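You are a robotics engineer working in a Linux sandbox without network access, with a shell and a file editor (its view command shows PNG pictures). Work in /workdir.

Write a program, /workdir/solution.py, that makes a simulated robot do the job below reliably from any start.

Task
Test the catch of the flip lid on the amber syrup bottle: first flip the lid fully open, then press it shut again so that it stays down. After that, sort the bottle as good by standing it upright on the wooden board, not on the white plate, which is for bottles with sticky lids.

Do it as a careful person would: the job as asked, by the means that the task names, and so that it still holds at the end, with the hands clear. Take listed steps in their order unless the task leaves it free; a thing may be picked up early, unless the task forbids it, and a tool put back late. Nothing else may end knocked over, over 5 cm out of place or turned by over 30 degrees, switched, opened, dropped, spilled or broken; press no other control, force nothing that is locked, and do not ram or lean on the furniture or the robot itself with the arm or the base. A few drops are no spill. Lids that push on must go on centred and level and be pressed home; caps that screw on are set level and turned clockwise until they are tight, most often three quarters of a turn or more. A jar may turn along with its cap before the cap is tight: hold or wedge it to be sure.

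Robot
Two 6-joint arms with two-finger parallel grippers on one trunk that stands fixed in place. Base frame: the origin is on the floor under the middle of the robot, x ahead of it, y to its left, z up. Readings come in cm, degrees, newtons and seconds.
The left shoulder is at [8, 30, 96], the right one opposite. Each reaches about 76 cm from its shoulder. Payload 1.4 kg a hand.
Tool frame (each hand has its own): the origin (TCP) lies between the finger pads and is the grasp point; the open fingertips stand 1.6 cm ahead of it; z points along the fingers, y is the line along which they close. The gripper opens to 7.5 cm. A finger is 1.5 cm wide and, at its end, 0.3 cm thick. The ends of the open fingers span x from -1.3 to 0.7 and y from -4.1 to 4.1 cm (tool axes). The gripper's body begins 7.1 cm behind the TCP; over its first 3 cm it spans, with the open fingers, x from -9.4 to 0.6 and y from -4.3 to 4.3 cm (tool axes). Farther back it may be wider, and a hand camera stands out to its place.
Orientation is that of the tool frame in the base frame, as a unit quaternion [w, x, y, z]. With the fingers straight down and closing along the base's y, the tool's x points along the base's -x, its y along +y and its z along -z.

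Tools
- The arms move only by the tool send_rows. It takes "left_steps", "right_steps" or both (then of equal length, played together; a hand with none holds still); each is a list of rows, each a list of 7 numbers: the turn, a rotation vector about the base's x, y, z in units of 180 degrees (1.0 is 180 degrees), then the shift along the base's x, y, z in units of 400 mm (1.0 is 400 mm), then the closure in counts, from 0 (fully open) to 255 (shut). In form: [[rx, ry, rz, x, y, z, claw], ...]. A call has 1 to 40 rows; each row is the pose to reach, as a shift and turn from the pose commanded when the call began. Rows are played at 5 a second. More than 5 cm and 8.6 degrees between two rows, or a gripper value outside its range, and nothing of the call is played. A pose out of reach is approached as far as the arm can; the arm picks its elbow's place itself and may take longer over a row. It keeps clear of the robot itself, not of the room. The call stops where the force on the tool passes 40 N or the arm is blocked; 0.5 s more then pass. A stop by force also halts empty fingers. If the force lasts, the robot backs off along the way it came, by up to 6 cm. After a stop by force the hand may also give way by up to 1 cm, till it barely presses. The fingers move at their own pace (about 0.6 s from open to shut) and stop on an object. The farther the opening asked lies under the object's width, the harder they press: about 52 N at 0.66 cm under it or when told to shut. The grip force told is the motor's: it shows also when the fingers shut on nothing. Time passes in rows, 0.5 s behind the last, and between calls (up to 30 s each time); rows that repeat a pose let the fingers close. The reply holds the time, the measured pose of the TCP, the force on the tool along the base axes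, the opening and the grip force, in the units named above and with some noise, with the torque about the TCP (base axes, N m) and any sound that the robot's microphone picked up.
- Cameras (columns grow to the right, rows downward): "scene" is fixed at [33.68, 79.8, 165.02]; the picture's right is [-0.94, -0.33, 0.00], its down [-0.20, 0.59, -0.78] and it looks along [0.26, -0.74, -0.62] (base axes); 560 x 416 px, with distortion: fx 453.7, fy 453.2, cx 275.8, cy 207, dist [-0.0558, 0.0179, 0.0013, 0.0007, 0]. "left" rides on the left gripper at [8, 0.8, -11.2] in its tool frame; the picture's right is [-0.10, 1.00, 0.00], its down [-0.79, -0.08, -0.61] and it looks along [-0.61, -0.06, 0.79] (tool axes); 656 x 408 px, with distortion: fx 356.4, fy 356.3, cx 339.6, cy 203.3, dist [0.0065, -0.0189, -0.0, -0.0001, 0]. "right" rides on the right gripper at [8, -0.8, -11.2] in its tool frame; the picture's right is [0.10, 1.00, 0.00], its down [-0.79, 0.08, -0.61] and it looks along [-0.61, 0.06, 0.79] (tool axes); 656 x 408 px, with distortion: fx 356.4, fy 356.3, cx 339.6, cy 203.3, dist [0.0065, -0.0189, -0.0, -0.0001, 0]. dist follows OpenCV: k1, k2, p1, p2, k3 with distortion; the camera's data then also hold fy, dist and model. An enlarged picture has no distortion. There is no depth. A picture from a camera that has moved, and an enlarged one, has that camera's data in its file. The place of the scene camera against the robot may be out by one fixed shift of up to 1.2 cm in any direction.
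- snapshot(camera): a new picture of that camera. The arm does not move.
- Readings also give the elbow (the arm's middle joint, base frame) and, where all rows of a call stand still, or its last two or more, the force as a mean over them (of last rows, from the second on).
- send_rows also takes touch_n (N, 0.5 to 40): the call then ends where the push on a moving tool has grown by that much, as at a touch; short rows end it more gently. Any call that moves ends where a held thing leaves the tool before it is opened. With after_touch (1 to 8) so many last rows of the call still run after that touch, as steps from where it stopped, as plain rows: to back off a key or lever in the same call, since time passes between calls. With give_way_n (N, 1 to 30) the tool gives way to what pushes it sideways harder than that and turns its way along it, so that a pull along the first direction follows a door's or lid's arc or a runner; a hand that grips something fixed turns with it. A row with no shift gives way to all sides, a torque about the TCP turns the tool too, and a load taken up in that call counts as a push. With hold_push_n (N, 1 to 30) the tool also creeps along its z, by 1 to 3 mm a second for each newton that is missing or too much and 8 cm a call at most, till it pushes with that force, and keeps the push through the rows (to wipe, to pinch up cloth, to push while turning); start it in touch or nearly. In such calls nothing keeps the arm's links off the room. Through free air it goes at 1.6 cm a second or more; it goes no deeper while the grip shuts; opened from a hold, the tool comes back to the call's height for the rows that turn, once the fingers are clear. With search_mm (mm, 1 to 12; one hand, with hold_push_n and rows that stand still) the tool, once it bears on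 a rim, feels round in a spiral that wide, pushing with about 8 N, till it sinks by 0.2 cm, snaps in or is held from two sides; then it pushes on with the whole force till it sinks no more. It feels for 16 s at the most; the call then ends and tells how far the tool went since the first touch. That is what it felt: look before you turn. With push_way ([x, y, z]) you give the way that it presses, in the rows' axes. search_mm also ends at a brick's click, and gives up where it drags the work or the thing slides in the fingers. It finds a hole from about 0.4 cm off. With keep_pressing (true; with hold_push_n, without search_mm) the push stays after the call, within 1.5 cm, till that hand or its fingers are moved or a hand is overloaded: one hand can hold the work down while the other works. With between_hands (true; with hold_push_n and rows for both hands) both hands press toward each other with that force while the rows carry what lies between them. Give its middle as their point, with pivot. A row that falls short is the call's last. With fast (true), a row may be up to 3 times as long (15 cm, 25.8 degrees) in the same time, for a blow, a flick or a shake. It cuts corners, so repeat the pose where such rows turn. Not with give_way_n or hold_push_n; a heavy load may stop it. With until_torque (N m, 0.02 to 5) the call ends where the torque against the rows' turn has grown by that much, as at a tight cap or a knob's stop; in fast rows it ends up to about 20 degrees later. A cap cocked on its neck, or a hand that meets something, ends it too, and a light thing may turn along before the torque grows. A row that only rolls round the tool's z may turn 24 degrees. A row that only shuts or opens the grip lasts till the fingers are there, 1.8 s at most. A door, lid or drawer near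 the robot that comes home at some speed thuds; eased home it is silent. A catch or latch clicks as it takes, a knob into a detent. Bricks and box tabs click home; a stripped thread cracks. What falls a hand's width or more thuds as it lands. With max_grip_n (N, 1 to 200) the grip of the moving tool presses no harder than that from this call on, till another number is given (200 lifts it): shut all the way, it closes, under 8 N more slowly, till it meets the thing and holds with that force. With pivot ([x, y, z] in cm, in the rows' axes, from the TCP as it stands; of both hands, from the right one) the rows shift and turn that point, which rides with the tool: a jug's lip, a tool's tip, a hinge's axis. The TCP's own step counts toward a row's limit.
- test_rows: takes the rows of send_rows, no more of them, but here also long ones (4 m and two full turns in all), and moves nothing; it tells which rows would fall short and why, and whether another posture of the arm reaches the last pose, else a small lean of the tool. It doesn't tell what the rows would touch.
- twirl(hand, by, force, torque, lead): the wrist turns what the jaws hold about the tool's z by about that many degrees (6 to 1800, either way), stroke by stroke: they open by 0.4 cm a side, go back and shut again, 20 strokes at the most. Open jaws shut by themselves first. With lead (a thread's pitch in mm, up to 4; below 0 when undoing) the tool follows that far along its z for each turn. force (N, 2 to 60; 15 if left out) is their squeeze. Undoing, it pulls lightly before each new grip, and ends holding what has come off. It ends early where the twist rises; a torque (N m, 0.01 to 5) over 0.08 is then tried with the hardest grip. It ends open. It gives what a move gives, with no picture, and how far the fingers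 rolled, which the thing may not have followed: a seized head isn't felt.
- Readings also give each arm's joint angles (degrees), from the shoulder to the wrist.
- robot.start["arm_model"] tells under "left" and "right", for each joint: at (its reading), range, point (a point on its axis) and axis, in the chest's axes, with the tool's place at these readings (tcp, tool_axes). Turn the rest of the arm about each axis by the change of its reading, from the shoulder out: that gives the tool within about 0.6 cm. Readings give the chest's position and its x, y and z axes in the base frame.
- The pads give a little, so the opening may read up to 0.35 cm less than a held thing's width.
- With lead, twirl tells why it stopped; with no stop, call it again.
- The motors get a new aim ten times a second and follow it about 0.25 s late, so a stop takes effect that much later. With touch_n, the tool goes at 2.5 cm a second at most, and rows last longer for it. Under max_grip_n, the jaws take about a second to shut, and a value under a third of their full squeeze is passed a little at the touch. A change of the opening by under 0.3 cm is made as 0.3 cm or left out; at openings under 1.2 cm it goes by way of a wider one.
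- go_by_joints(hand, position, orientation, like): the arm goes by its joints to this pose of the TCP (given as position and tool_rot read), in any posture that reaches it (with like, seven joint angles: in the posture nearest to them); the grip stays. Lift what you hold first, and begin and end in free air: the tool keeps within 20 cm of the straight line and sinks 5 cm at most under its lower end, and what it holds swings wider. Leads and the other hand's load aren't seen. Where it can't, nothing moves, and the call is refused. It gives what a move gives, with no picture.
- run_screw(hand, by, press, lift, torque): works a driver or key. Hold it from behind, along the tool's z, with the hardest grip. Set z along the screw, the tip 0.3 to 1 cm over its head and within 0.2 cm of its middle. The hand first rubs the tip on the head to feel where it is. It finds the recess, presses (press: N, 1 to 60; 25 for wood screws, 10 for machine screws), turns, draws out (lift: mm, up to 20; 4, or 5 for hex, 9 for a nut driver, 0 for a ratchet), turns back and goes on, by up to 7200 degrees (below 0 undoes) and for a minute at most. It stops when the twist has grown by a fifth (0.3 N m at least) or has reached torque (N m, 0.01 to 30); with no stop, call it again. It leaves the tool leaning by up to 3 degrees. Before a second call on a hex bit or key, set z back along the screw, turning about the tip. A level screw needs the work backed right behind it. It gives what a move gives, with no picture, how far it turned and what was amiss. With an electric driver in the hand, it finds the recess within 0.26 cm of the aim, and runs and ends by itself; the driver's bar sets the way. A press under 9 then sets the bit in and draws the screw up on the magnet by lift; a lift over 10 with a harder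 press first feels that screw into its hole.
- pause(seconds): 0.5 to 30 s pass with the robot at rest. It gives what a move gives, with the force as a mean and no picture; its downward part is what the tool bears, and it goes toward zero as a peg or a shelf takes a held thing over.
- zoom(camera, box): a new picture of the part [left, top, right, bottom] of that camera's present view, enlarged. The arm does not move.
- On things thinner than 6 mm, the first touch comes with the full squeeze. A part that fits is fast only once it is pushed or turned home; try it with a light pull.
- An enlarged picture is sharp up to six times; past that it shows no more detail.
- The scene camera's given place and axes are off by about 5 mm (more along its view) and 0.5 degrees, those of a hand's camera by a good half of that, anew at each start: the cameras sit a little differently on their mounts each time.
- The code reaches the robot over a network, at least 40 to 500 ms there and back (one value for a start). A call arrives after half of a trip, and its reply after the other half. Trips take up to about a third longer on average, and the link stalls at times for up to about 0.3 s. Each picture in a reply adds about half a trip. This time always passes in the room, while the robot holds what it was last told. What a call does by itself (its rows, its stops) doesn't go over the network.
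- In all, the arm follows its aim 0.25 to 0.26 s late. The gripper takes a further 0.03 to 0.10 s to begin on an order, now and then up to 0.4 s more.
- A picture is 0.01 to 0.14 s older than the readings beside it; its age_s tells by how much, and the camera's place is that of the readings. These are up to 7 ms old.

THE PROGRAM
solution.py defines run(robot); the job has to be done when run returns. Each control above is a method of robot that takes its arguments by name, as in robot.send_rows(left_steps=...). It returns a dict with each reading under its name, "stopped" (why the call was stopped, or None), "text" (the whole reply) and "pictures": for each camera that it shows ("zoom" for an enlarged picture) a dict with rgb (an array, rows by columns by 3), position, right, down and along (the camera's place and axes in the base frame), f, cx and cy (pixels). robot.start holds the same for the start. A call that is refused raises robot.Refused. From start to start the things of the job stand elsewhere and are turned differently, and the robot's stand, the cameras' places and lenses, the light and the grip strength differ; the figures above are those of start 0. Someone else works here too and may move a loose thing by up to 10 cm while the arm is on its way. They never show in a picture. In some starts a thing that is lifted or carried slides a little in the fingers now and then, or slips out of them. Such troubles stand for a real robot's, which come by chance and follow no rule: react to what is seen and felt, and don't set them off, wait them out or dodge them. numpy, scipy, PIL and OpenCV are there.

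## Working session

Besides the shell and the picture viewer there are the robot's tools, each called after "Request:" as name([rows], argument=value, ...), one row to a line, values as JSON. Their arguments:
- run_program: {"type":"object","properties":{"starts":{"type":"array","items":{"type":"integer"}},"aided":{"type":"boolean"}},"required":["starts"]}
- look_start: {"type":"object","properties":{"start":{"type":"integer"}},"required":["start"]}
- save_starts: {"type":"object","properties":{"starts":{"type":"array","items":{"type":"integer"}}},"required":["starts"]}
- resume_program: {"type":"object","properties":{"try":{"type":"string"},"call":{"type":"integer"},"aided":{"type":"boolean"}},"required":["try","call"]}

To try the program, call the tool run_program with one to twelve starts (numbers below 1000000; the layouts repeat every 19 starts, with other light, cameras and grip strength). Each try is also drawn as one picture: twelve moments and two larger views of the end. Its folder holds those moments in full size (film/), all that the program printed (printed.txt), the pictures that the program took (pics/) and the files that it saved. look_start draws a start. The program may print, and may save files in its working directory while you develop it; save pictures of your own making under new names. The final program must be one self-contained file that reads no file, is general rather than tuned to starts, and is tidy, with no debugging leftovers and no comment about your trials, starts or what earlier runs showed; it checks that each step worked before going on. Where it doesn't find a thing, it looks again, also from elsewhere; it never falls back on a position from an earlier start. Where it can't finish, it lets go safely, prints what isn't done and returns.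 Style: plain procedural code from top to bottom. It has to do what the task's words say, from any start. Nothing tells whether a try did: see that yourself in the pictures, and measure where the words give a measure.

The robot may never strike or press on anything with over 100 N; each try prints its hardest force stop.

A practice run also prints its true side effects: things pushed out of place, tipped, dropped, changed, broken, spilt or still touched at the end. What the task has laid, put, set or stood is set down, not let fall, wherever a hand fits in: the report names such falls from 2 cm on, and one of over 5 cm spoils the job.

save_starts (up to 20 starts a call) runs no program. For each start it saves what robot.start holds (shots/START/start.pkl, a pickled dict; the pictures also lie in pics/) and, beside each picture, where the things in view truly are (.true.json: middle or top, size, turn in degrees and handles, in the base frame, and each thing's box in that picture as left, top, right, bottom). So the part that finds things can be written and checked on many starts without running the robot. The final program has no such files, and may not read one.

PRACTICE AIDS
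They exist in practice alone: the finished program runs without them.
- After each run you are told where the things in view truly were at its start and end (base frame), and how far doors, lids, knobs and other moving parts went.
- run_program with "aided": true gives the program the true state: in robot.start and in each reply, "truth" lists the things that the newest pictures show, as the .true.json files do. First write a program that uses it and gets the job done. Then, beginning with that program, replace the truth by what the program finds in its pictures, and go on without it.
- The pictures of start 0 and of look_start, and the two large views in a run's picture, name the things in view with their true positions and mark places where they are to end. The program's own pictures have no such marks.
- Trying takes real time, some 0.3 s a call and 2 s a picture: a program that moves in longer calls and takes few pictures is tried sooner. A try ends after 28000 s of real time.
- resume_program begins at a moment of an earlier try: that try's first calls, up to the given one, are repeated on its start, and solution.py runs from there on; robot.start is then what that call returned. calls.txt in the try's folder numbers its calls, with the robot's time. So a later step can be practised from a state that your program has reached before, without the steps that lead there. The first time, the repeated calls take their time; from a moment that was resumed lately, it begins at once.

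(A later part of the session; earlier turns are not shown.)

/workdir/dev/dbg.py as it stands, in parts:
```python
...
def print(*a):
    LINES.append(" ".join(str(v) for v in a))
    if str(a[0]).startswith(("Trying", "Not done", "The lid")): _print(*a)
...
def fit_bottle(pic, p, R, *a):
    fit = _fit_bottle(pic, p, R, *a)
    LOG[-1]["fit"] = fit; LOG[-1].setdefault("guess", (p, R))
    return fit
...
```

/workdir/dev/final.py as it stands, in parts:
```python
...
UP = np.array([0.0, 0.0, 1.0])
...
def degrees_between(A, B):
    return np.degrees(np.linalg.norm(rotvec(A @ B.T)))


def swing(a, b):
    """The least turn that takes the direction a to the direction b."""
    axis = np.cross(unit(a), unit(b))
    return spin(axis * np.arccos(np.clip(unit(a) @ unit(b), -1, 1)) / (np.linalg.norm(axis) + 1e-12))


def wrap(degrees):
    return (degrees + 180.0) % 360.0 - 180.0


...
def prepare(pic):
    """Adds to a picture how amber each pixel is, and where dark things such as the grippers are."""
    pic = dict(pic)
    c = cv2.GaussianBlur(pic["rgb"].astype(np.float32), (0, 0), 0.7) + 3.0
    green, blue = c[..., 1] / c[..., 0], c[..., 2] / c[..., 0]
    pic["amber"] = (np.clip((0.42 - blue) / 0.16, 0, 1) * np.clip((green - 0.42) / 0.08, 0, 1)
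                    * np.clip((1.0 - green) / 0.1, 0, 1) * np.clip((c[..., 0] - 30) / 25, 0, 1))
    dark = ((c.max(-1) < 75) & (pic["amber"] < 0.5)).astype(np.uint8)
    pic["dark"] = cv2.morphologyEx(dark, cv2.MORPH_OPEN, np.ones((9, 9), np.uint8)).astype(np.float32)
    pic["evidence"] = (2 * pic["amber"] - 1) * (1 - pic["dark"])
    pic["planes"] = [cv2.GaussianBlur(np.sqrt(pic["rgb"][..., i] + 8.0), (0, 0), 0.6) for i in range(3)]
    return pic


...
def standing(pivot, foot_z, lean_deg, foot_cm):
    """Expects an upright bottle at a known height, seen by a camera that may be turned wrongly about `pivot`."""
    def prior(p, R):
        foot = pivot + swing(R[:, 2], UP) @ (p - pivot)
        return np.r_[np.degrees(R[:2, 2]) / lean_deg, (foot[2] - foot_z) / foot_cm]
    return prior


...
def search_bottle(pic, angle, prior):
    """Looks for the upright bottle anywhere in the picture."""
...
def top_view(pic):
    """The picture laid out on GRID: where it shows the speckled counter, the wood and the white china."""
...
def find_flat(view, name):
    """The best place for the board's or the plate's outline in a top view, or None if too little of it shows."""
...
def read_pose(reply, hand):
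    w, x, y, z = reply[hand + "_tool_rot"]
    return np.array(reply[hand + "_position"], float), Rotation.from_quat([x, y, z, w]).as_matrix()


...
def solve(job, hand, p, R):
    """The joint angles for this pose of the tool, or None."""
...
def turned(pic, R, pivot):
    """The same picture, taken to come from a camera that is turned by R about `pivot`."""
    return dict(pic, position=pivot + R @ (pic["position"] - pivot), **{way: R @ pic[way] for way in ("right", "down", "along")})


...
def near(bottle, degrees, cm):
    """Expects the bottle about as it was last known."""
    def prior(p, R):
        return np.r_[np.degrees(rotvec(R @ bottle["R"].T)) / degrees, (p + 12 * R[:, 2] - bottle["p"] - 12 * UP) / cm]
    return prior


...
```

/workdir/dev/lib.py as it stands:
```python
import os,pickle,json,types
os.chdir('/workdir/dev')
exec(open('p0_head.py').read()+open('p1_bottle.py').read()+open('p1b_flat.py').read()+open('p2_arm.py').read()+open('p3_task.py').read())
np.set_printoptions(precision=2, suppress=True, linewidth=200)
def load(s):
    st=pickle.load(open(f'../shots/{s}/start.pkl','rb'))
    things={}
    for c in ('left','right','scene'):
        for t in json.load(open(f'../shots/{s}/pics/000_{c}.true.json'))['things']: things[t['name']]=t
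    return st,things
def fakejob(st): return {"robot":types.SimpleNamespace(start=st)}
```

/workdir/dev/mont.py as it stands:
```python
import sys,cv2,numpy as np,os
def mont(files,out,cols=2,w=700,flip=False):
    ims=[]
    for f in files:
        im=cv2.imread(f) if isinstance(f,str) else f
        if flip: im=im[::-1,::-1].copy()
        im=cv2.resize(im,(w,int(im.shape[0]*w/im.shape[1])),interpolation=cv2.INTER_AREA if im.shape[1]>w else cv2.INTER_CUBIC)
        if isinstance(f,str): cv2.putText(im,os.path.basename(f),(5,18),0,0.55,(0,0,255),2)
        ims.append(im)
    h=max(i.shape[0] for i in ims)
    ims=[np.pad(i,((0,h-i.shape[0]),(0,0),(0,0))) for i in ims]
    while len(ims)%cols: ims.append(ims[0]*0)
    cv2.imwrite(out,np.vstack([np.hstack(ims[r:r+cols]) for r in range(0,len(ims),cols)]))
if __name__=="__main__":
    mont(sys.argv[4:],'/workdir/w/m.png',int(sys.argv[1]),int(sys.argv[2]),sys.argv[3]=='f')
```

Request:
run_program(starts=[0,1,3,6,7,9,11,14], aided=true)

```text
start 0: the program ran to its end; ended at 224 s after 127 calls; force stops 0; side effects: none; picture: runs/013_start0/film.png
truly, at the start (base frame, cm): cane syrup bottle flip lid middle [61.3, -3.2, 106.1], turned to -0.0 degrees (shut 0.0, open 150.0); cane syrup bottle middle [61.3, -3.2, 97.3], turned 38.0 degrees; cutting board middle [59.1, 26.1, 90.1], turned -116.0 degrees; dish cabinet drawer middle [54.2, 7.5, 76.2], slid to 0.0 (shut 0.0, open 39.0); side plate middle [70.0, -29.0, 90.0], turned 0.0 degrees
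truly, at the end (base frame, cm): cane syrup bottle flip lid middle [57.3, 25.3, 108.3], turned to -0.0 degrees (shut 0.0, open 150.0); cane syrup bottle middle [57.3, 25.4, 99.5], turned -6.0 degrees; cutting board middle [59.1, 26.1, 90.1], turned -116.0 degrees
truly, parts that move: cane syrup bottle flip lid turns from 0 (shut) to 150 (open) degrees: -0 at the start, -0 to 150 on the way, -0 at the end; dish cabinet drawer slides from 0 (shut) to 390 (open) mm: 0 at the start, 0 to 0 on the way, 0 at the end
The lid was flipped open and pressed shut, and the bottle stands on the board.

start 1: the program ran to its end; ended at 420 s after 221 calls; force stops 0; side effects: none; picture: runs/013_start1/film.png
truly, at the start (base frame, cm): cane syrup bottle flip lid middle [50.7, -11.8, 106.1], turned to -0.0 degrees (shut 0.0, open 150.0); cane syrup bottle middle [50.7, -11.8, 97.3], turned 96.0 degrees; cutting board middle [63.1, 16.4, 90.1], turned -159.0 degrees; side plate middle [57.1, -34.0, 90.0], turned 0.0 degrees; dish cabinet drawer middle [59.2, 2.5, 76.2], slid to 0.0 (shut 0.0, open 39.0)
truly, at the end (base frame, cm): cane syrup bottle flip lid middle [65.2, 18.4, 108.3], turned to -0.0 degrees (shut 0.0, open 150.0); cane syrup bottle middle [65.2, 18.5, 99.5], turned -17.0 degrees; cutting board middle [63.1, 16.4, 90.1], turned -159.0 degrees; side plate middle [57.1, -34.0, 90.0], turned 0.0 degrees
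truly, parts that move: cane syrup bottle flip lid turns from 0 (shut) to 150 (open) degrees: -0 at the start, -0 to 150 on the way, -0 at the end; dish cabinet drawer slides from 0 (shut) to 390 (open) mm: 0 at the start, 0 to 0 on the way, 0 at the end
Trying again: stopped in row 2 (left hand): the arm was blocked; the commanded pose is now the measured one
Trying again: the bottle stands elsewhere now
Trying again: stopped in row 2 (left hand): the arm was blocked; the commanded pose is now the measured one
Trying again: the bottle stands elsewhere now
The lid was flipped open and pressed shut, and the bottle stands on the board.

start 3: the program ran to its end; ended at 169 s after 108 calls; force stops 0; side effects: none; picture: runs/013_start3/film.png
truly, at the start (base frame, cm): cane syrup bottle flip lid middle [48.8, -8.9, 106.1], turned to -0.0 degrees (shut 0.0, open 150.0); cane syrup bottle middle [48.8, -8.9, 97.3], turned -102.0 degrees; cutting board middle [68.7, 16.9, 90.1], turned 167.0 degrees; dish cabinet drawer middle [49.2, 2.5, 76.2], slid to 0.0 (shut 0.0, open 39.0); side plate middle [63.1, -34.0, 90.0], turned 0.0 degrees
truly, at the end (base frame, cm): cane syrup bottle flip lid middle [69.1, 17.4, 108.3], turned to -0.0 degrees (shut 0.0, open 150.0); cane syrup bottle middle [69.1, 17.5, 99.5], turned -11.0 degrees; cutting board middle [68.7, 16.9, 90.1], turned 167.0 degrees; side plate middle [63.1, -34.0, 90.0], turned 0.0 degrees
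truly, parts that move: cane syrup bottle flip lid turns from 0 (shut) to 150 (open) degrees: -0 at the start, -0 to 150 on the way, -0 at the end; dish cabinet drawer slides from 0 (shut) to 390 (open) mm: 0 at the start, 0 to 0 on the way, 0 at the end
The lid was flipped open and pressed shut, and the bottle stands on the board.

start 6: the program ran to its end; ended at 184 s after 110 calls; force stops 0; side effects: none; picture: runs/013_start6/film.png
truly, at the start (base frame, cm): cane syrup bottle flip lid middle [46.7, -11.4, 106.1], turned to -0.0 degrees (shut 0.0, open 150.0); cane syrup bottle middle [46.7, -11.4, 97.3], turned -143.0 degrees; cutting board middle [53.1, 17.6, 90.1], turned 24.0 degrees; side plate middle [60.0, -38.5, 90.0], turned 0.0 degrees; dish cabinet drawer middle [54.2, 2.5, 76.2], slid to 0.0 (shut 0.0, open 39.0)
truly, at the end (base frame, cm): cane syrup bottle flip lid middle [53.6, 19.9, 108.3], turned to -0.0 degrees (shut 0.0, open 150.0); cane syrup bottle middle [53.6, 20.0, 99.5], turned -13.0 degrees; cutting board middle [53.1, 17.6, 90.1], turned 24.0 degrees; side plate middle [60.0, -38.5, 90.0], turned 0.0 degrees
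truly, parts that move: cane syrup bottle flip lid turns from 0 (shut) to 150 (open) degrees: -0 at the start, -0 to 150 on the way, -0 at the end; dish cabinet drawer slides from 0 (shut) to 390 (open) mm: 0 at the start, 0 to 0 on the way, 0 at the end
The lid was flipped open and pressed shut, and the bottle stands on the board.

start 7: the program ran to its end; ended at 258 s after 152 calls; force stops 0; side effects: none; picture: runs/013_start7/film.png
truly, at the start (base frame, cm): cane syrup bottle flip lid middle [66.4, -10.0, 106.1], turned to -0.0 degrees (shut 0.0, open 150.0); cane syrup bottle middle [66.4, -10.0, 97.3], turned 88.0 degrees; cutting board middle [73.1, 15.3, 90.1], turned -39.0 degrees; dish cabinet drawer middle [54.2, 7.5, 76.2], slid to 0.0 (shut 0.0, open 39.0)
truly, at the end (base frame, cm): cane syrup bottle flip lid middle [77.7, 17.7, 108.3], turned to -0.0 degrees (shut 0.0, open 150.0); cane syrup bottle middle [77.7, 17.8, 99.5], turned -11.0 degrees; cutting board middle [73.1, 15.3, 90.1], turned -39.0 degrees
truly, parts that move: cane syrup bottle flip lid turns from 0 (shut) to 150 (open) degrees: -0 at the start, -0 to 150 on the way, -0 at the end; dish cabinet drawer slides from 0 (shut) to 390 (open) mm: 0 at the start, 0 to 0 on the way, 0 at the end
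The lid was flipped open and pressed shut, and the bottle stands on the board.

start 9: the program ran to its end; ended at 168 s after 105 calls; force stops 0; side effects: none; picture: runs/013_start9/film.png
truly, at the start (base frame, cm): cane syrup bottle flip lid middle [66.3, -0.1, 106.1], turned to -0.0 degrees (shut 0.0, open 150.0); cane syrup bottle middle [66.3, -0.1, 97.3], turned -29.0 degrees; cutting board middle [68.0, 25.8, 90.1], turned 64.0 degrees; side plate middle [60.0, -25.1, 90.0], turned 0.0 degrees; dish cabinet drawer middle [54.2, 7.5, 76.2], slid to 0.0 (shut 0.0, open 39.0)
truly, at the end (base frame, cm): cane syrup bottle flip lid middle [66.9, 24.7, 108.3], turned to -0.0 degrees (shut 0.0, open 150.0); cane syrup bottle middle [66.9, 24.7, 99.5], turned -6.0 degrees; cutting board middle [68.0, 25.8, 90.1], turned 64.0 degrees; side plate middle [60.0, -25.1, 90.0], turned 0.0 degrees
truly, parts that move: cane syrup bottle flip lid turns from 0 (shut) to 150 (open) degrees: -0 at the start, -0 to 150 on the way, -0 at the end; dish cabinet drawer slides from 0 (shut) to 390 (open) mm: 0 at the start, 0 to 0 on the way, 0 at the end
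The lid was flipped open and pressed shut, and the bottle stands on the board.

start 11: the program ran to its end; ended at 181 s after 107 calls; force stops 0; side effects: none; picture: runs/013_start11/film.png
truly, at the start (base frame, cm): cane syrup bottle flip lid middle [57.9, -20.5, 106.1], turned to -0.0 degrees (shut 0.0, open 150.0); cane syrup bottle middle [57.9, -20.5, 97.3], turned -49.0 degrees; cutting board middle [58.6, 7.6, 90.1], turned -85.0 degrees; side plate middle [55.3, -39.0, 90.0], turned 0.0 degrees; dish cabinet drawer middle [54.2, -2.5, 76.2], slid to 0.0 (shut 0.0, open 39.0)
truly, at the end (base frame, cm): cane syrup bottle flip lid middle [59.7, 9.3, 108.3], turned to -0.0 degrees (shut 0.0, open 150.0); cane syrup bottle middle [59.7, 9.3, 99.5], turned -19.0 degrees; cutting board middle [58.6, 7.6, 90.1], turned -85.0 degrees; side plate middle [55.3, -39.0, 90.0], turned 0.0 degrees
truly, parts that move: cane syrup bottle flip lid turns from 0 (shut) to 150 (open) degrees: -0 at the start, -0 to 150 on the way, -0 at the end; dish cabinet drawer slides from 0 (shut) to 390 (open) mm: 0 at the start, 0 to 0 on the way, 0 at the end
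The lid was flipped open and pressed shut, and the bottle stands on the board.

start 14: the program ran to its end; ended at 130 s after 53 calls; force stops 0; side effects: none; picture: runs/013_start14/film.png
truly, at the start (base frame, cm): cane syrup bottle flip lid middle [45.4, -20.5, 106.1], turned to -0.0 degrees (shut 0.0, open 150.0); cane syrup bottle middle [45.4, -20.5, 97.3], turned 79.0 degrees; cutting board middle [57.5, 16.5, 90.1], turned -128.0 degrees; side plate middle [48.3, -39.0, 90.0], turned 0.0 degrees; dish cabinet drawer middle [54.2, -2.5, 76.2], slid to 0.0 (shut 0.0, open 39.0)
truly, at the end (base frame, cm): cane syrup bottle flip lid middle [45.4, -20.5, 106.1], turned to -0.0 degrees (shut 0.0, open 150.0); cane syrup bottle middle [45.4, -20.5, 97.3], turned 79.0 degrees; cutting board middle [57.5, 16.5, 90.1], turned -128.0 degrees; side plate middle [48.3, -39.0, 90.0], turned 0.0 degrees
truly, parts that move: cane syrup bottle flip lid turns from 0 (shut) to 150 (open) degrees: -0 at the start, -0 to -0 on the way, -0 at the end; dish cabinet drawer slides from 0 (shut) to 390 (open) mm: 0 at the start, 0 to 0 on the way, 0 at the end
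Trying again: the bottle stands elsewhere now
Trying again: the bottle stands elsewhere now
Trying again: the bottle stands elsewhere now
Trying again: the bottle stands elsewhere now
Trying again: the bottle stands elsewhere now
Trying again: the bottle stands elsewhere now
Trying again: the bottle stands elsewhere now
Trying again: the bottle stands elsewhere now
Trying again: the bottle stands elsewhere now
Trying again: the bottle stands elsewhere now
Not done: opening the lid, shutting the lid, standing the bottle on the board
```

```bash
cd /workdir/runs; head -42 013_start14/dbg.txt | cut -c1-170; echo; grep -n -B14 -A26 "arm was blocked" 013_start1/dbg.txt | cut -c1-190 | head -90
```

```text
. l [ 27.13  30.05 102.63] lag [-0.13 -0.05  0.37] F [-2.5, 0.2, -5.0] g 7.51 lid -0.0 b ([45.4, -20.5, 97.3], 79.0, 0) 
. r [ 26.91 -30.12 102.73] lag [0.09 0.12 0.27] F [-1.8, 0.7, -4.4] g 7.51 lid -0.0 b ([45.4, -20.5, 97.3], 79.0, 0) 
> survey t=2.9
 . l [ 26.96  29.86 110.04] lag [ 0.04  0.14 -0.04] F [-0.8, -2.3, -4.4] g 7.51 lid -0.0 b ([45.4, -20.5, 97.3], 79.0, 0) 
 . r [ 27.36 -29.93 110.04] lag [-0.36 -0.07 -0.04] F [-0.5, 2.8, -3.0] g 7.51 lid -0.0 b ([45.4, -20.5, 97.3], 79.0, 0) 
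 picture 0 scene
< survey [ 45.65 -21.45  89.  ] yaw 78  board [58.5 15. ] 52 0.94 plate [ 49. -43.] 0 0.75 edge 33.5
> plan_shift t=6.0
< plan_shift left {'heading': 270, 'pitch': 6, 'height': 15.8, 'short': 0.0, 'width': 3.7} [46.  -7.5 89. ] yaw 0  
> take t=6.0
 . l [ 30.76 -18.05 103.24] lag [ 0.23 -0.23 -1.24] F [1.4, -4.2, 2.7] g 7.51 lid -0.0 b ([45.4, -20.5, 97.3], 79.0, 0) ['left hand out of reach, approached as far as the
 > look t=13.3
  picture 1 left
 < look [ 44.61 -22.81  91.19] yaw 74 score 0.88 shown 1.00 edges 0.66 lid 0.00 lean [1.89 4.28 0.  ]
Trying again: the bottle stands elsewhere now
> back_off t=13.3
 . l [ 24.66 -11.93 113.4 ] lag [-0.06 -0.14 -0.4 ] F [1.6, -4.0, 1.3] g 7.51 lid -0.0 b ([45.4, -20.5, 97.3], 79.0, 0) 
 . l [ 26.73  30.06 110.11] lag [ 0.27 -0.06 -0.11] F [-1.5, -2.5, -5.2] g 7.51 lid -0.0 b ([45.4, -20.5, 97.3], 79.0, 0) 
> survey t=19.2
 picture 2 scene
< survey [ 45.64 -21.37  89.  ] yaw 78  board [58.5 15. ] 52 0.94 plate [ 49. -43.] 0 0.75 edge 33.5
> plan_shift t=19.2
< plan_shift left {'heading': 270, 'pitch': 6, 'height': 15.8, 'short': 0.0, 'width': 3.7} [46.  -7.5 89. ] yaw 0  
> take t=19.2
 . l [ 30.09 -18.64 102.26] lag [ 0.07 -0.15 -0.26] F [-2.0, 10.3, -3.5] g 7.51 lid -0.0 b ([45.4, -20.5, 97.3], 79.0, 0) 
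 > look t=25.4
  picture 3 left
 < look [ 44.49 -22.59  91.29] yaw 76 score 0.88 shown 1.00 edges 0.68 lid 0.00 lean [ 1.89  4.53 -0.  ]
Trying again: the bottle stands elsewhere now
> back_off t=25.4
 . l [ 24.14 -12.55 112.83] lag [-0.11  0.23  0.17] F [-0.5, 0.0, -1.9] g 7.51 lid -0.0 b ([45.4, -20.5, 97.3], 79.0, 0) 
 . l [ 26.76  30.26 110.09] lag [ 0.24 -0.26 -0.09] F [-1.4, -2.9, -5.3] g 7.51 lid -0.0 b ([45.4, -20.5, 97.3], 79.0, 0) 
> survey t=31.2
 picture 4 scene
< survey [ 45.65 -21.45  89.  ] yaw 78  board [58.5 15. ] 52 0.94 plate [ 49. -43.] 0 0.75 edge 33.5
> plan_shift t=31.2
< plan_shift left {'heading': 270, 'pitch': 6, 'height': 15.8, 'short': 0.0, 'width': 3.7} [46.  -7.5 89. ] yaw 0  
> take t=31.2
 . l [ 30.07 -18.69 102.32] lag [-0.12 -0.2  -0.32] F [-2.6, 11.7, -4.1] g 7.51 lid -0.0 b ([45.4, -20.5, 97.3], 79.0, 0) 
 > look t=37.4
  picture 5 left
 < look [ 44.42 -22.61  91.24] yaw 75 score 0.88 shown 1.00 edges 0.67 lid 0.00 lean [ 1.92  4.68 -0.01]

84- . l [ 39.84  -1.52 101.69] lag [-0.06 -0.21  0.31] F [5.3, -3.6, 1.9] g 7.5 lid -0.0 b ([46.9, -12.9, 97.3], -117.0, 0) 
85- > look t=96.5
86-  picture 11 left
87- < look [ 47.13 -13.62  90.18] yaw -115 score 0.88 shown 0.94 edges 0.65 lid 0.00 lean [ 5.27  0.26 -0.06]
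88- . l [ 41.48  -8.63 106.91] lag [-0.21 -0.32 -0.63] F [-0.2, 3.3, 1.5] g 7.5 lid -0.0 b ([46.9, -12.9, 97.3], -117.0, 0) 
89- . l [ 41.37  -8.94 106.36] lag [-0.28 -0.26 -0.59] F [-1.8, 3.4, 0.1] g 7.5 lid -0.0 b ([46.9, -12.9, 97.3], -117.0, 0) 
90- > look_close t=100.4
91-  picture 12 left
92- < look_close [ 45.9  -13.33  90.97] yaw -114 score 0.81 shown 0.48 edges 0.51 lid 0.00 lean [ 6.9  -2.55  0.08]
93- . l [ 45.69 -13.36 106.64] lag [ 0.04 -0.23 -0.38] F [-4.8, 4.2, -1.9] g 7.5 lid -0.0 b ([46.9, -12.9, 97.3], -117.0, 0) 
94- . l [ 45.75 -13.39 106.55] lag [-0.02 -0.2  -0.29] F [-1.1, 1.5, 0.5] g 3.68 lid -0.0 b ([46.8, -13.0, 97.3], -117.0, 1) 
95-< take [ 45.9  -13.33  90.97] yaw -114 score 0.81 shown 0.48 edges 0.51 lid 0.00 
96-> lift t=105.7
97- . l [ 45.93 -13.57 107.74] lag [-0.08 -0.16  5.67] F [-0.8, 1.0, -7.8] g 3.68 lid -0.0 b ([46.9, -13.2, 98.2], -117.0, 1) 
98: . l [ 45.72 -13.41 106.63] lag [0. 0. 0.] F [-1.1, 0.3, -1.8] g 3.7 lid -0.0 b ([46.5, -12.8, 97.4], -117.0, 3) ['stopped in row 2 (left hand): the arm was blocked; the commanded pose is
99:Trying again: stopped in row 2 (left hand): the arm was blocked; the commanded pose is now the measured one
100-> back_off t=110.1
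101- > set_down t=110.1
102-  . l [ 45.74 -13.63 106.53] lag [-0.38  0.19 -2.23] F [-1.6, 2.0, 1.2] g 3.68 lid -0.0 b ([46.8, -12.9, 97.4], -117.0, 2) 
103-  . l [ 45.7  -13.69 106.62] lag [-0.13 -0.19 -0.6 ] F [0.1, 1.5, 0.3] g 3.68 lid -0.0 b ([46.8, -12.9, 97.4], -117.0, 2) 
104-  . l [ 45.83 -13.8  107.24] lag [-0.26 -0.08 -1.22] F [-0.4, 0.8, 1.0] g 4.38 lid -0.0 b ([46.7, -12.7, 97.3], -116.0, 0) 
105-  . l [ 45.85 -13.85 107.43] lag [-0.28 -0.03 -1.41] F [-0.5, -0.1, 1.2] g 7.48 lid -0.0 b ([46.7, -12.7, 97.3], -116.0, 0) 
106-  . l [ 40.77 -10.08 108.57] lag [-0.57  0.34 -1.15] F [5.1, -3.7, 0.2] g 7.48 lid -0.0 b ([46.7, -12.7, 97.3], -116.0, 0) 
107- . l [ 35.54  -5.7  114.21] lag [-0.08  0.26 -1.72] F [-3.0, 1.9, -3.7] g 7.48 lid -0.0 b ([46.7, -12.7, 97.3], -116.0, 0) 
108- . l [ 27.28  30.1  109.97] lag [-0.28 -0.1   0.03] F [-2.2, -1.1, -5.7] g 7.48 lid -0.0 b ([46.7, -12.7, 97.3], -116.0, 0) 
109-> survey t=126.5
110- picture 13 scene
111- picture 14 right
112- picture 15 left
113-< survey [51.84 -9.93 89.  ] yaw -115  board [63.5 27.5] 40 0.82 plate [ 58.5 -34.5] 0 0.92 edge 15.0
114-> plan_shift t=126.5
115-< plan_shift left {'heading': 76, 'pitch': 6, 'height': 15.8, 'short': 0.0, 'width': 3.7} [47. -6. 89.] yaw -78  
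116-> take t=126.5
117- . l [ 40.31  -0.34 102.  ] lag [-0.08 -0.09  0.  ] F [2.4, -2.3, 3.0] g 7.48 lid -0.0 b ([46.7, -12.7, 97.3], -116.0, 0) 
118- > look t=135.1
119-  picture 16 left
120- < look [ 46.94 -13.37  90.12] yaw -115 score 0.88 shown 0.87 edges 0.59 lid 0.00 lean [ 5.32  0.35 -0.06]
121-Trying again: the bottle stands elsewhere now
122-> back_off t=135.1
123- . l [ 37.39   2.3  112.51] lag [-0.05  0.04  0.49] F [-0.5, 1.0, -4.4] g 7.48 lid -0.0 b ([46.7, -12.7, 97.3], -116.0, 0) 
124- . l [ 26.98  30.17 110.18] lag [ 0.02 -0.17 -0.18] F [0.0, 0.3, -2.0] g 7.48 lid -0.0 b ([46.7, -12.7, 97.3], -116.0, 0) 
125-> survey t=140.4
--
134- > look t=148.1
135-  picture 20 left
136- < look [ 46.55 -13.22  90.36] yaw -115 score 0.89 shown 1.00 edges 0.75 lid 0.00 lean [ 5.91 -0.28 -0.03]
137- . l [ 40.66  -8.68 107.16] lag [ 0.05  0.16 -0.7 ] F [-2.0, 2.8, 1.3] g 7.48 lid -0.0 b ([46.7, -12.7, 97.3], -116.0, 0) 
138- . l [ 40.6   -8.55 106.64] lag [ 0.15  0.16 -0.74] F [-0.6, -0.3, 3.0] g 7.48 lid -0.0 b ([46.7, -12.7, 97.3], -116.0, 0) 
139- > look_close t=152.1
140-  picture 21 left
141- < look_close [ 46.35 -13.38  91.61] yaw -116 score 0.75 shown 0.47 edges 0.53 lid 0.00 lean [ 6.08 -4.52  0.19]
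142- . l [ 45.98 -13.26 107.49] lag [ 0.41  0.01 -0.64] F [-4.0, 4.2, -1.9] g 7.48 lid -0.0 b ([46.7, -12.7, 97.3], -116.0, 0) 
143- . l [ 46.29 -13.38 107.28] lag [ 0.4   0.04 -0.5 ] F [-5.3, 5.9, -2.3] g 7.48 lid -0.0 b ([46.7, -12.7, 97.3], -116.0, 0) 
144- . l [ 46.32 -13.36 107.3 ] lag [ 0.37  0.02 -0.52] F [-4.0, 2.8, 0.1] g 3.62 lid -0.0 b ([46.8, -12.6, 97.3], -116.0, 0) 
145-< take [ 46.35 -13.38  91.61] yaw -116 score 0.75 shown 0.47 edges 0.53 lid 0.00 
146-> lift t=158.8
147- . l [ 46.52 -13.45 108.44] lag [ 0.31 -0.05  5.52] F [-1.8, 1.5, -6.1] g 3.62 lid -0.0 b ([46.8, -12.8, 98.1], -116.0, 1) 
148: . l [ 46.28 -13.45 107.4 ] lag [0. 0. 0.] F [-0.9, 0.6, -0.9] g 3.62 lid -0.0 b ([46.4, -12.3, 97.4], -116.0, 3) ['stopped in row 2 (left hand): the arm was blocked; the commanded pose 
149:Trying again: stopped in row 2 (left hand): the arm was blocked; the commanded pose is now the measured one
150-> back_off t=163.3
151- > set_down t=163.3
152-  . l [ 46.55 -13.61 107.3 ] lag [-0.14  0.43 -2.35] F [0.8, -1.0, 1.4] g 3.62 lid -0.0 b ([46.7, -12.6, 97.4], -117.0, 2) 
153-  . l [ 46.66 -13.58 107.37] lag [ 0.23  0.01 -0.7 ] F [-0.8, -2.8, 0.8] g 3.62 lid -0.0 b ([46.8, -12.7, 97.4], -117.0, 2) 
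154-  . l [ 46.84 -13.7  108.09] lag [ 0.05  0.13 -1.42] F [-1.9, 0.5, 0.0] g 4.32 lid -0.0 b ([46.6, -12.6, 97.3], -117.0, 1) 
155-  . l [ 46.84 -13.72 108.1 ] lag [ 0.05  0.15 -1.43] F [-3.4, 2.6, -0.9] g 7.5 lid -0.0 b ([46.4, -12.5, 97.3], -117.0, 0) 
156-  . l [ 42.39  -9.34 109.28] lag [-0.51  0.24 -1.31] F [4.5, -5.1, 1.1] g 7.5 lid -0.0 b ([46.4, -12.5, 97.3], -117.0, 0) 
157- . l [ 37.41  -4.17 114.32] lag [-0.12  0.18 -1.95] F [-6.0, 5.4, -8.4] g 7.5 lid -0.0 b ([46.4, -12.5, 97.3], -117.0, 0) 
158- . l [ 27.39  30.21 109.85] lag [-0.39 -0.21  0.15] F [2.8, -2.2, 2.5] g 7.5 lid -0.0 b ([46.4, -12.5, 97.3], -117.0, 0) 
159-> survey t=179.3
160- picture 22 scene
161- picture 23 right
162- picture 24 left
163-< survey [51.92 -9.36 89.  ] yaw -114  board [63.5 27.5] 40 0.82 plate [ 58.5 -34.5] 0 0.91 edge 15.0
164-> plan_shift t=179.3
165-< plan_shift left {'heading': 76, 'pitch': 6, 'height': 15.8, 'short': 0.0, 'width': 3.7} [47. -6. 89.] yaw -78  
166-> take t=179.3
167- . l [ 40.19  -0.2  102.04] lag [-0.06  0.11 -0.04] F [2.7, -0.6, 2.8] g 7.5 lid -0.0 b ([46.4, -12.5, 97.3], -117.0, 0) 
168- > look t=187.3
169-  picture 25 left
170- < look [ 46.69 -13.26  90.1 ] yaw -115 score 0.89 shown 0.85 edges 0.57 lid 0.00 lean [ 5.03  0.54 -0.04]
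171-Trying again: the bottle stands elsewhere now
172-> back_off t=187.3
173- . l [ 37.17   2.24 112.46] lag [0.1  0.29 0.54] F [-1.9, 1.8, -3.8] g 7.5 lid -0.0 b ([46.4, -12.5, 97.3], -117.0, 0) 
174- . l [ 26.97  30.17 110.72] lag [ 0.03 -0.17 -0.72] F [2.3, -0.9, 2.2] g 7.5 lid -0.0 b ([46.4, -12.5, 97.3], -117.0, 0) 
175-> survey t=192.6
```

```bash
cd /workdir/runs; grep -v "^ *\. " 013_start1/dbg.txt | cut -c1-150 | head -48; cd ../dev; sed -i "s|def rundir(n): .*|def rundir(n): return glob.glob('/workdir/runs/%03d_start%s' % (int(n.split(':')[0]), n.split(':')[1] if ':' in n else '*'))[0]|" vlog.py; python3 vlog.py 13:1 "[0,1,2,13,14,15]" 3 520
```

```text
> survey t=2.6
 picture 0 scene
 picture 1 right
< survey [ 48.99 -10.89  89.  ] yaw 102  board [56. 11.] 16 0.63 plate [ 58.5 -34.5] 0 0.92 edge 15.0
> plan_shift t=6.0
< plan_shift left {'heading': 180, 'pitch': 18, 'height': 9.0, 'short': 1.6, 'width': 4.5} [ 48.5 -12.5  89. ] yaw 176  
> take t=6.0
 > look t=13.2
  picture 2 left
 < look [ 51.14 -12.32  89.73] yaw 101 score 0.87 shown 1.00 edges 0.67 lid 0.00 lean [1.81 0.02 0.  ]
 > look_close t=16.9
  picture 3 left
 < look_close [ 49.83 -12.34  90.05] yaw 99 score 0.75 shown 0.91 edges 0.62 lid 0.00 lean [ 3.24 -1.61  0.03]
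< take [ 49.83 -12.34  90.05] yaw 99 score 0.75 shown 0.91 edges 0.62 lid 0.00 
> lift t=23.0
> carry t=27.6
> set_down t=33.9
> survey t=45.5
 picture 4 scene
 picture 5 right
< survey [ 47.36 -10.3   89.  ] yaw 172  board [56. 11.] 16 0.64 plate [ 58.5 -34.5] 0 0.92 edge 15.0
> plan_shift t=49.0
< plan_shift right {'heading': 180, 'pitch': 18, 'height': 9.0, 'short': 1.6, 'width': 4.5} [ 48.5 -12.5  89. ] yaw -114  
> take t=49.0
 > look t=55.4
  picture 6 right
 < look [ 50.8  -11.84  88.79] yaw 175 score 0.82 shown 1.00 edges 0.72 lid 0.00 lean [ 3.99 -5.33  0.  ]
 > look_close t=59.3
  picture 7 right
 < look_close [ 50.02 -11.89  88.19] yaw 172 score 0.72 shown 0.84 edges 0.59 lid 0.00 lean [ 3.94 -6.68  0.05]
< take [ 50.02 -11.89  88.19] yaw 172 score 0.72 shown 0.84 edges 0.59 lid 0.00 
> lift t=65.3
> carry t=68.7
> set_down t=75.0
> survey t=86.3
 picture 8 scene
 picture 9 right
 picture 10 left
< survey [ 51.42 -11.19  89.  ] yaw -115  board [63.5 27. ] 40 0.82 plate [ 58.5 -34.5] 0 0.92 edge 15.0
> plan_shift t=88.6
< plan_shift left {'heading': 76, 'pitch': 6, 'height': 15.8, 'short': 0.0, 'width': 3.7} [47. -6. 89.] yaw -78  
> take t=88.6
 > look t=96.5
  picture 11 left
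 < look [ 47.13 -13.62  90.18] yaw -115 score 0.88 shown 0.94 edges 0.65 lid 0.00 lean [ 5.27  0.26 -0.06]
 > look_close t=100.4
  picture 12 left
 < look_close [ 45.9  -13.33  90.97] yaw -114 score 0.81 shown 0.48 edges 0.51 lid 0.00 lean [ 6.9  -2.55  0.08]
50
```

View /workdir/w/m.png

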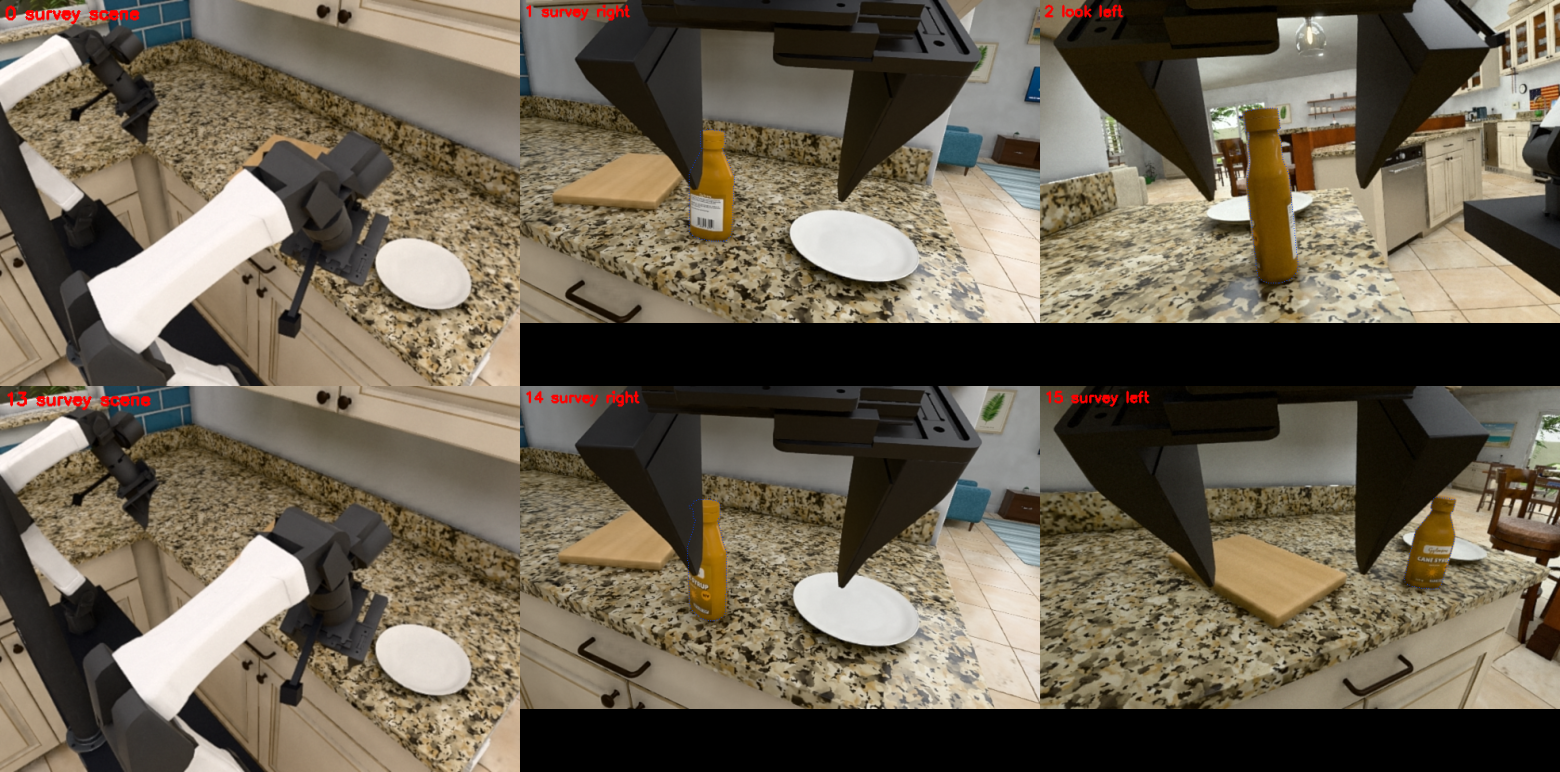

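```bash
cd /workdir/dev; cat > lag.py <<'EOF'
exec(open('/workdir/dev/lib.py').read())
import glob,sys
rows=[]
for f in sorted(glob.glob('../runs/01[2-9]*/moves.pkl')+glob.glob('../runs/0[2-9]*/moves.pkl')):
    model,chest,M=pickle.load(open(f,'rb'))
    job={"robot":types.SimpleNamespace(start={"arm_model":model,"chest position":chest})}
    for i in range(1,len(M)):
        hands,aim,r=M[i]
        for h in hands:
            p,R=read_pose(r,h); p0,R0=read_pose(M[i-1][2],h)
            lag=aim[h][0]-p
            a=solve(job,h,*aim[h])
            da=a-np.array(r[h+'_joint angles']) if a is not None else np.zeros(7)
            rows.append((np.linalg.norm(lag),f[8:-10],i,h,round(degrees_between(aim[h][1],R),1),'moved',round(np.linalg.norm(p-p0),1),'F',r[h+'_ft_force'],da.round(1),r['stopped']))
rows.sort(key=lambda r:-r[0])
for r in rows[:14]: print(round(r[0],2),*r[1:])
for r in rows:
    if r[-1]: print(*r)
EOF
python3 lag.py; grep -n "out of reach" ../runs/013_*/dbg.txt | cut -c1-60,150-400 | head; grep -rn -i "blocked" ../runs/013_start1/calls.txt | cut -c1-300
```

```text
11.38 013_start1 90 left 0.8 moved 4.3 F [1.1, -1.7, -1.3] [-34.6  11.    0.  -10.   17.2  -6.1 -38.4] None
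8.95 013_start1 91 right 1.4 moved 7.2 F [0.3, 0.2, 2.4] [-28.9   6.3   0.   -5.4  10.2  -7.3 -30.7] None
5.89 013_start11 36 left 9.1 moved 0.0 F [5.6, -3.0, 7.1] [ 0.4  3.6  0.   0.4  6.5  1.4 -2.3] None
5.89 013_start11 37 left 8.9 moved 0.1 F [-1.0, 0.6, 4.8] [ 0.4  3.4  0.   0.8  6.1  1.3 -2.2] None
5.88 013_start11 35 left 8.8 moved 0.1 F [0.8, 1.0, 5.8] [ 0.3  3.4  0.   1.1  5.5  1.3 -1.9] None
5.88 013_start11 38 left 9.0 moved 0.0 F [-4.3, 4.9, 5.2] [ 0.4  3.5  0.   0.6  6.3  1.3 -2.2] None
5.87 013_start11 34 left 8.8 moved 0.0 F [-3.7, 3.6, 4.4] [ 0.3  3.7  0.   0.6  5.7  1.  -1.9] None
5.84 013_start11 33 left 8.9 moved 0.1 F [-1.5, 1.8, 5.3] [ 0.3  3.8  0.   0.2  6.3  1.  -2.1] None
5.8 013_start11 39 left 10.0 moved 0.2 F [-6.4, 6.1, 3.6] [ 0.3  3.8  0.  -0.1  6.5  1.6 -0.7] None
5.79 013_start11 40 left 10.0 moved 0.0 F [-4.8, 5.6, 4.3] [ 0.3  3.8  0.  -0.1  6.5  1.6 -0.7] None
5.78 013_start11 25 left 9.7 moved 0.3 F [-1.8, 3.3, 5.9] [ 0.1  3.8  0.   0.1  6.   1.8 -0.5] None
5.74 013_start9 11 left 8.6 moved 0.6 F [-2.9, 1.8, -5.3] [ 0.2 -2.5  0.  -1.2 -4.9  0.1  0.1] None
5.71 013_start11 10 left 8.6 moved 0.7 F [-1.0, 1.9, -4.4] [ 0.3 -2.1  0.  -1.6 -4.9 -0.6 -0.3] None
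5.68 013_start1 45 left 8.8 moved 1.2 F [-0.8, 1.0, -7.8] [ 0.3 -2.3  0.  -1.6 -4.8  0.3 -0.1] None
0.0 013_start1 46 left 0.0 moved 1.1 F [-1.1, 0.3, -1.8] [-0.  -0.   0.   0.1 -0.1  0.1  0. ] stopped in row 2 (left hand): the arm was blocked; the commanded pose is now the measured one
0.0 013_start1 64 left 0.0 moved 1.1 F [-0.9, 0.6, -0.9] [-0.   0.1  0.  -0.   0.   0.1  0. ] stopped in row 2 (left hand): the arm was blocked; the commanded pose is now the measured one
../runs/013_start1/dbg.txt:212: . l [ 25.28  33.93 109.51] l0) ['left hand out of reach, approached as far as the arm can: row 2 (row 2: joint 4 at its end (1 is at the shoulder); short by 1.1 cm and 0.0 degrees)']
../runs/013_start1/dbg.txt:213: . r [ 24.48 -36.25 109.91] l['right hand out of reach, approached as far as the arm can: row 3 (row 3: joint 4 at its end (1 is at the shoulder); short by 1.0 cm and 0.0 degrees)']
../runs/013_start14/dbg.txt:11: . l [ 30.76 -18.05 103.24] l) ['left hand out of reach, approached as far as the arm can: row 19 (row 19: the arm would meet the other arm; short by 0.3 cm and 1.0 degrees)']
```

```bash
cd /workdir/dev; cat > h1.py <<'EOF'
exec(open('/workdir/dev/lib.py').read())
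import glob,re
def levelled(pic, fit, foot):
    pic = turned(pic, swing(fit["R"][:, 2], UP), fit["p"])
    return dict(pic, position=pic["position"] + foot - fit["p"])
for d in sorted(glob.glob('../runs/01[2-9]*')):
    s=int(d.split('start')[1]); st,T=load(s%19); L=pickle.load(open(d+'/log.pkl','rb'))
    B=np.array(T['cutting board']['centre'][:2]); P=np.array(T['side plate']['centre'][:2]) if 'side plate' in T else np.zeros(2)
    lines=open(d+('/dbg.txt' if s!=8 else '/printed.txt')).read().split('\n'); truth={}
    for l in lines:
        m=re.search(r'b \(\[([^\]]*)\], ([-\d.]+), (\d+)',l)
        if m: cur=np.array(eval(m.group(1)))-[0,0,8.3],float(m.group(2))
        m=re.search(r'picture (\d+)',l)
        if m: truth[int(m.group(1))]=cur
    n=0
    for i,e in enumerate(L):
        if e['camera']=='scene' or e['who'] not in ('survey','board_beside'): continue
        n+=1
        if n>7 and e['who']=='survey': continue
        pic=prepare(e['pic']); tp,ty=truth[i]
        if e['who']=='survey': fit=search_bottle(pic,0.0,standing(pic['position'],89.5,4,1.5))
        else: fit=fit_bottle(pic,*e['guess'],0.0,(7,1.1,0.5,0.2),near({'p':e['guess'][0],'R':e['guess'][1]},3.0,4.0))
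        if not fit: print(s,i,'nofit'); continue
        lean=swing(fit['R'][:,2],UP); q=pic['position']+lean@(fit['p']-pic['position'])
        v=top_view(levelled(pic,fit,np.r_[q[:2],89] if e['who']=='survey' else tp))
        b,p=find_flat(v,'board'),find_flat(v,'plate')
        print(s,i,e['who'][:6],e['camera'],'sc %.2f ed %.2f sh %.2f'%(fit['score'],fit['edges'],fit['shown']),'bottle err',q-tp,'board',b and (b['xy']-B,round(b['shown'],2),round(wrap(2*(b['yaw']-T['cutting board']['yaw']))/2)),'plate',p and p['xy']-P)
EOF
python3 h1.py 2>&1 | sed 's/array//g; s/np.float32//g'
```

```text
8 1 survey right sc 0.32 ed 0.16 sh 0.56 bottle err [-16.14 -18.49   1.79] board (([-10.7, -18.1]), (0.34), -3) plate [-6.5 -3.3]
8 5 survey right sc 0.19 ed 0.18 sh 0.74 bottle err [-9.04 -6.89  0.59] board (([-2.7,  4.9]), (0.78), 21) plate [4.5 1.7]
8 13 board_ right sc 0.85 ed 0.53 sh 0.69 bottle err [0.54 1.84 0.56] board (([ 2.3, -0.1]), (0.78), 5) plate None
8 14 board_ right sc 0.87 ed 0.52 sh 0.68 bottle err [0.3  2.01 1.07] board (([2.3, 0.4]), (0.85), 5) plate None
8 16 board_ right sc 0.89 ed 0.80 sh 1.00 bottle err [0.17 2.95 1.34] board (([0.8, 0.4]), (0.86), -3) plate None
0 14 board_ right sc 0.74 ed 0.55 sh 0.79 bottle err [ 2.69 -2.31 -2.24] board (([ 0.4, -0.6]), (0.76), 0) plate None
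0 16 board_ right sc 0.89 ed 0.75 sh 1.00 bottle err [ 1.96 -2.19 -1.58] board (([-0.1, -0.6]), (0.71), -4) plate None
1 1 survey right sc 0.87 ed 0.54 sh 0.87 bottle err [0.22 1.2  0.12] board (([-0.1,  2.6]), (0.89), 3) plate [2.9 1.5]
1 5 survey right sc 0.90 ed 0.62 sh 0.81 bottle err [ 0.14  1.3  -0.37] board (([-0.6,  3.1]), (0.9), 3) plate [2.4 1.5]
1 9 survey right sc 0.85 ed 0.48 sh 0.80 bottle err [ 0.73  1.27 -0.27] board (([-2.1,  4.1]), (0.71), 7) plate [3.9 1.5]
1 10 survey left sc 0.85 ed 0.60 sh 0.96 bottle err [3.28 0.52 0.28] board (([1.9, 1.6]), (0.87), 3) plate [ 4.9 -3. ]
1 14 survey right sc 0.84 ed 0.49 sh 0.75 bottle err [ 0.83  1.5  -0.09] board (([-0.1,  6.1]), (0.74), 7) plate [3.4 1.5]
1 15 survey left sc 0.86 ed 0.70 sh 1.00 bottle err [ 3.72 -0.55  0.67] board (([2.4, 0.6]), (0.86), 3) plate [ 6.4 -5. ]
1 18 survey right sc 0.84 ed 0.49 sh 0.75 bottle err [ 0.67  1.4  -0.3 ] board (([-1.1,  5.1]), (0.72), 7) plate [3.4 1.5]
1 46 board_ right sc 0.89 ed 0.52 sh 0.68 bottle err [ 1.22 -0.12 -2.44] board (([ 1.9, -0.4]), (0.92), 3) plate None
1 47 board_ right sc 0.87 ed 0.49 sh 0.69 bottle err [ 1.09 -0.96 -2.66] board (([ 0.4, -0.9]), (0.75), 3) plate None
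1 49 board_ right sc 0.91 ed 0.77 sh 1.00 bottle err [ 0.29  0.95 -1.32] board (([-0.1,  0.1]), (0.78), 3) plate None
11 11 board_ right sc 0.84 ed 0.48 sh 0.77 bottle err [ 1.5  -0.68 -0.73] board (([ 0.4, -0.6]), (0.75), 5) plate None
11 12 board_ right sc 0.84 ed 0.51 sh 0.74 bottle err [ 1.11 -0.45 -1.24] board (([ 0.4, -0.1]), (0.82), 1) plate None
11 14 board_ right sc 0.90 ed 0.73 sh 1.00 bottle err [ 1.38  0.39 -0.11] board (([-0.1,  0.4]), (0.83), 1) plate None
3 11 board_ right sc 0.85 ed 0.53 sh 0.70 bottle err [ 1.49  1.11 -1.3 ] board (([-0.2, -0.9]), (0.81), 1) plate None
3 12 board_ right sc 0.81 ed 0.51 sh 0.69 bottle err [ 1.6   0.74 -1.22] board (([-0.2, -0.9]), (0.79), 1) plate None
3 14 board_ right sc 0.87 ed 0.81 sh 1.00 bottle err [1.08 2.   0.09] board (([-0.2, -0.4]), (0.8), -3) plate None
6 11 board_ right sc 0.72 ed 0.56 sh 0.76 bottle err [ 1.22 -0.4   1.98] board (([-0.1, -0.1]), (0.7), 4) plate None
6 12 board_ right sc 0.72 ed 0.58 sh 0.75 bottle err [ 1.13 -0.39  2.15] board (([-0.1, -0.1]), (0.72), 4) plate None
6 14 board_ right sc 0.84 ed 0.75 sh 1.00 bottle err [ 0.12 -0.14 -0.72] board (([-0.1,  0.4]), (0.72), 4) plate None
7 17 board_ right sc 0.76 ed 0.56 sh 0.78 bottle err [ 2.07 -0.82  2.73] board (([-0.1, -1.3]), (0.82), 3) plate [ 83.5 -29. ]
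7 18 board_ right sc 0.78 ed 0.55 sh 0.76 bottle err [ 1.36 -0.97  4.61] board (([ 0.4, -1.3]), (0.86), 3) plate [ 82. -28.]
7 20 board_ right sc 0.87 ed 0.78 sh 1.00 bottle err [ 2.   -0.    0.12] board (([-0.6, -0.8]), (0.86), -1) plate [ 77.  -29.5]
9 4 survey right sc 0.90 ed 0.37 sh 0.58 bottle err [ 0.51 -0.32  0.1 ] board (([2.5, 2.7]), (0.53), 0) plate [2.  0.1]
9 5 survey left sc 0.83 ed 0.73 sh 1.00 bottle err [-0.15 -1.16 -0.24] board (([ 1.5, -1.3]), (0.86), 0) plate [ 0.5 -4.4]
9 13 board_ right sc 0.86 ed 0.51 sh 0.71 bottle err [0.93 1.78 0.37] board (([-1.5, -1.8]), (0.73), -4) plate None
9 15 board_ right sc 0.92 ed 0.75 sh 1.00 bottle err [1.21 0.67 0.53] board (([ 0. , -0.8]), (0.72), -4) plate None
```

```bash
cd /workdir/dev; cat > sm.py <<'EOF'
import sys,re,glob
for d in sorted(sum([glob.glob(f'/workdir/runs/{a}*') for a in sys.argv[1:]],[])):
    out=[];cur='';lid='?';n=0;tilt=0
    for l in open(d+'/dbg.txt'):
        m=re.search(r'lid ([-\d.]+) b \(\[([^\]]*)\], ([-\d.]+), (\d+)',l)
        if m: lid=m.group(1); tilt=max(tilt,int(m.group(4)))
        if re.match(r' *\. r',l): n+=1
        if 'heard' in l: out.append('['+re.search(r"heard: ([^']*)",l).group(1)+']')
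        m=re.match(r' *> (\w+)',l)
        if m:
            name=m.group(1)
            if cur in ('pop_lid','swing_open','swing_shut','press_shut'): out.append(f'{cur}#{n}->{lid}')
            if cur in ('set_down',): out.append(f'set(t{tilt})'); tilt=0
            cur=name;n=0
        m=re.match(r' *< plan_shift (\w+) .*heading.: (\d+)',l)
        if m: out.append(m.group(1)[0]+m.group(2))
        m=re.match(r'< look_close .*score ([\d.]+) shown ([\d.]+) edges ([\d.]+) lid ([\d.]+)',l)
        if m: out.append(f'(see {float(m.group(4)):.0f} {m.group(1)}/{m.group(3)})')
        if l.startswith('Trying'): out.append('!'+l[14:50].strip()+'!')
    print(d.split('/')[-1],' '.join(out))
EOF
python3 sm.py 013
```

```text
013_start0 r0 set(t5) l0 set(t4) (see 0 0.78/0.58) (see 0 0.80/0.55) pop_lid#15->69.0 (see 54 0.77/0.50) swing_open#9->150.0 (see 146 0.88/0.54) swing_shut#4->57.1 [click] press_shut#11->-0.0 (see 0 0.78/0.49) set(t2)
013_start1 l180 set(t6) r180 set(t5) l76 !stopped in row 2 (left hand): the ar! set(t3) l76 !the bottle stands elsewhere now! l76 !stopped in row 2 (left hand): the ar! set(t3) l76 !the bottle stands elsewhere now! l76 set(t6) (see 0 0.88/0.53) (see 0 0.89/0.49) pop_lid#13->88.2 (see 90 0.88/0.47) swing_open#11->150.0 (see 150 0.93/0.55) swing_shut#4->11.0 [click] press_shut#13->-0.0 (see 0 0.88/0.45) set(t5)
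013_start11 l0 set(t1) (see 0 0.87/0.60) (see 0 0.87/0.55) pop_lid#14->94.6 (see 68 0.86/0.51) swing_open#9->150.0 (see 146 0.91/0.49) swing_shut#4->20.6 [click] press_shut#13->-0.0 (see 2 0.86/0.50) set(t3)
013_start14 l270 !the bottle stands elsewhere now! l270 !the bottle stands elsewhere now! l270 !the bottle stands elsewhere now! l270 !the bottle stands elsewhere now! l270 !the bottle stands elsewhere now! l270 !the bottle stands elsewhere now! l270 !the bottle stands elsewhere now! l270 !the bottle stands elsewhere now! l270 !the bottle stands elsewhere now! l270 !the bottle stands elsewhere now!
013_start3 r90 set(t2) (see 0 0.85/0.59) (see 0 0.87/0.57) pop_lid#14->57.0 (see 66 0.85/0.53) swing_open#11->150.0 (see 148 0.90/0.58) swing_shut#6->17.0 [click] press_shut#10->-0.0 (see 0 0.85/0.53) set(t4)
013_start6 l76 set(t2) (see 0 0.84/0.57) (see 0 0.87/0.55) pop_lid#16->112.2 (see 150 0.87/0.48) swing_open#11->150.0 (see 148 0.92/0.51) swing_shut#4->12.6 [click] press_shut#12->-0.0 (see 0 0.85/0.48) set(t4)
013_start7 r256 set(t2) r180 set(t4) l0 set(t1) (see 0 0.82/0.60) (see 0 0.83/0.54) pop_lid#16->114.7 (see 150 0.82/0.50) swing_open#9->150.0 (see 148 0.91/0.54) swing_shut#4->16.8 [click] press_shut#13->-0.0 (see 2 0.80/0.50) set(t5)
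013_start9 l0 set(t4) (see 0 0.91/0.60) (see 0 0.89/0.51) pop_lid#12->54.5 (see 54 0.89/0.48) swing_open#10->150.0 (see 148 0.93/0.54) swing_shut#4->5.4 [click] press_shut#10->-0.0 (see 0 0.87/0.47) set(t3)
```

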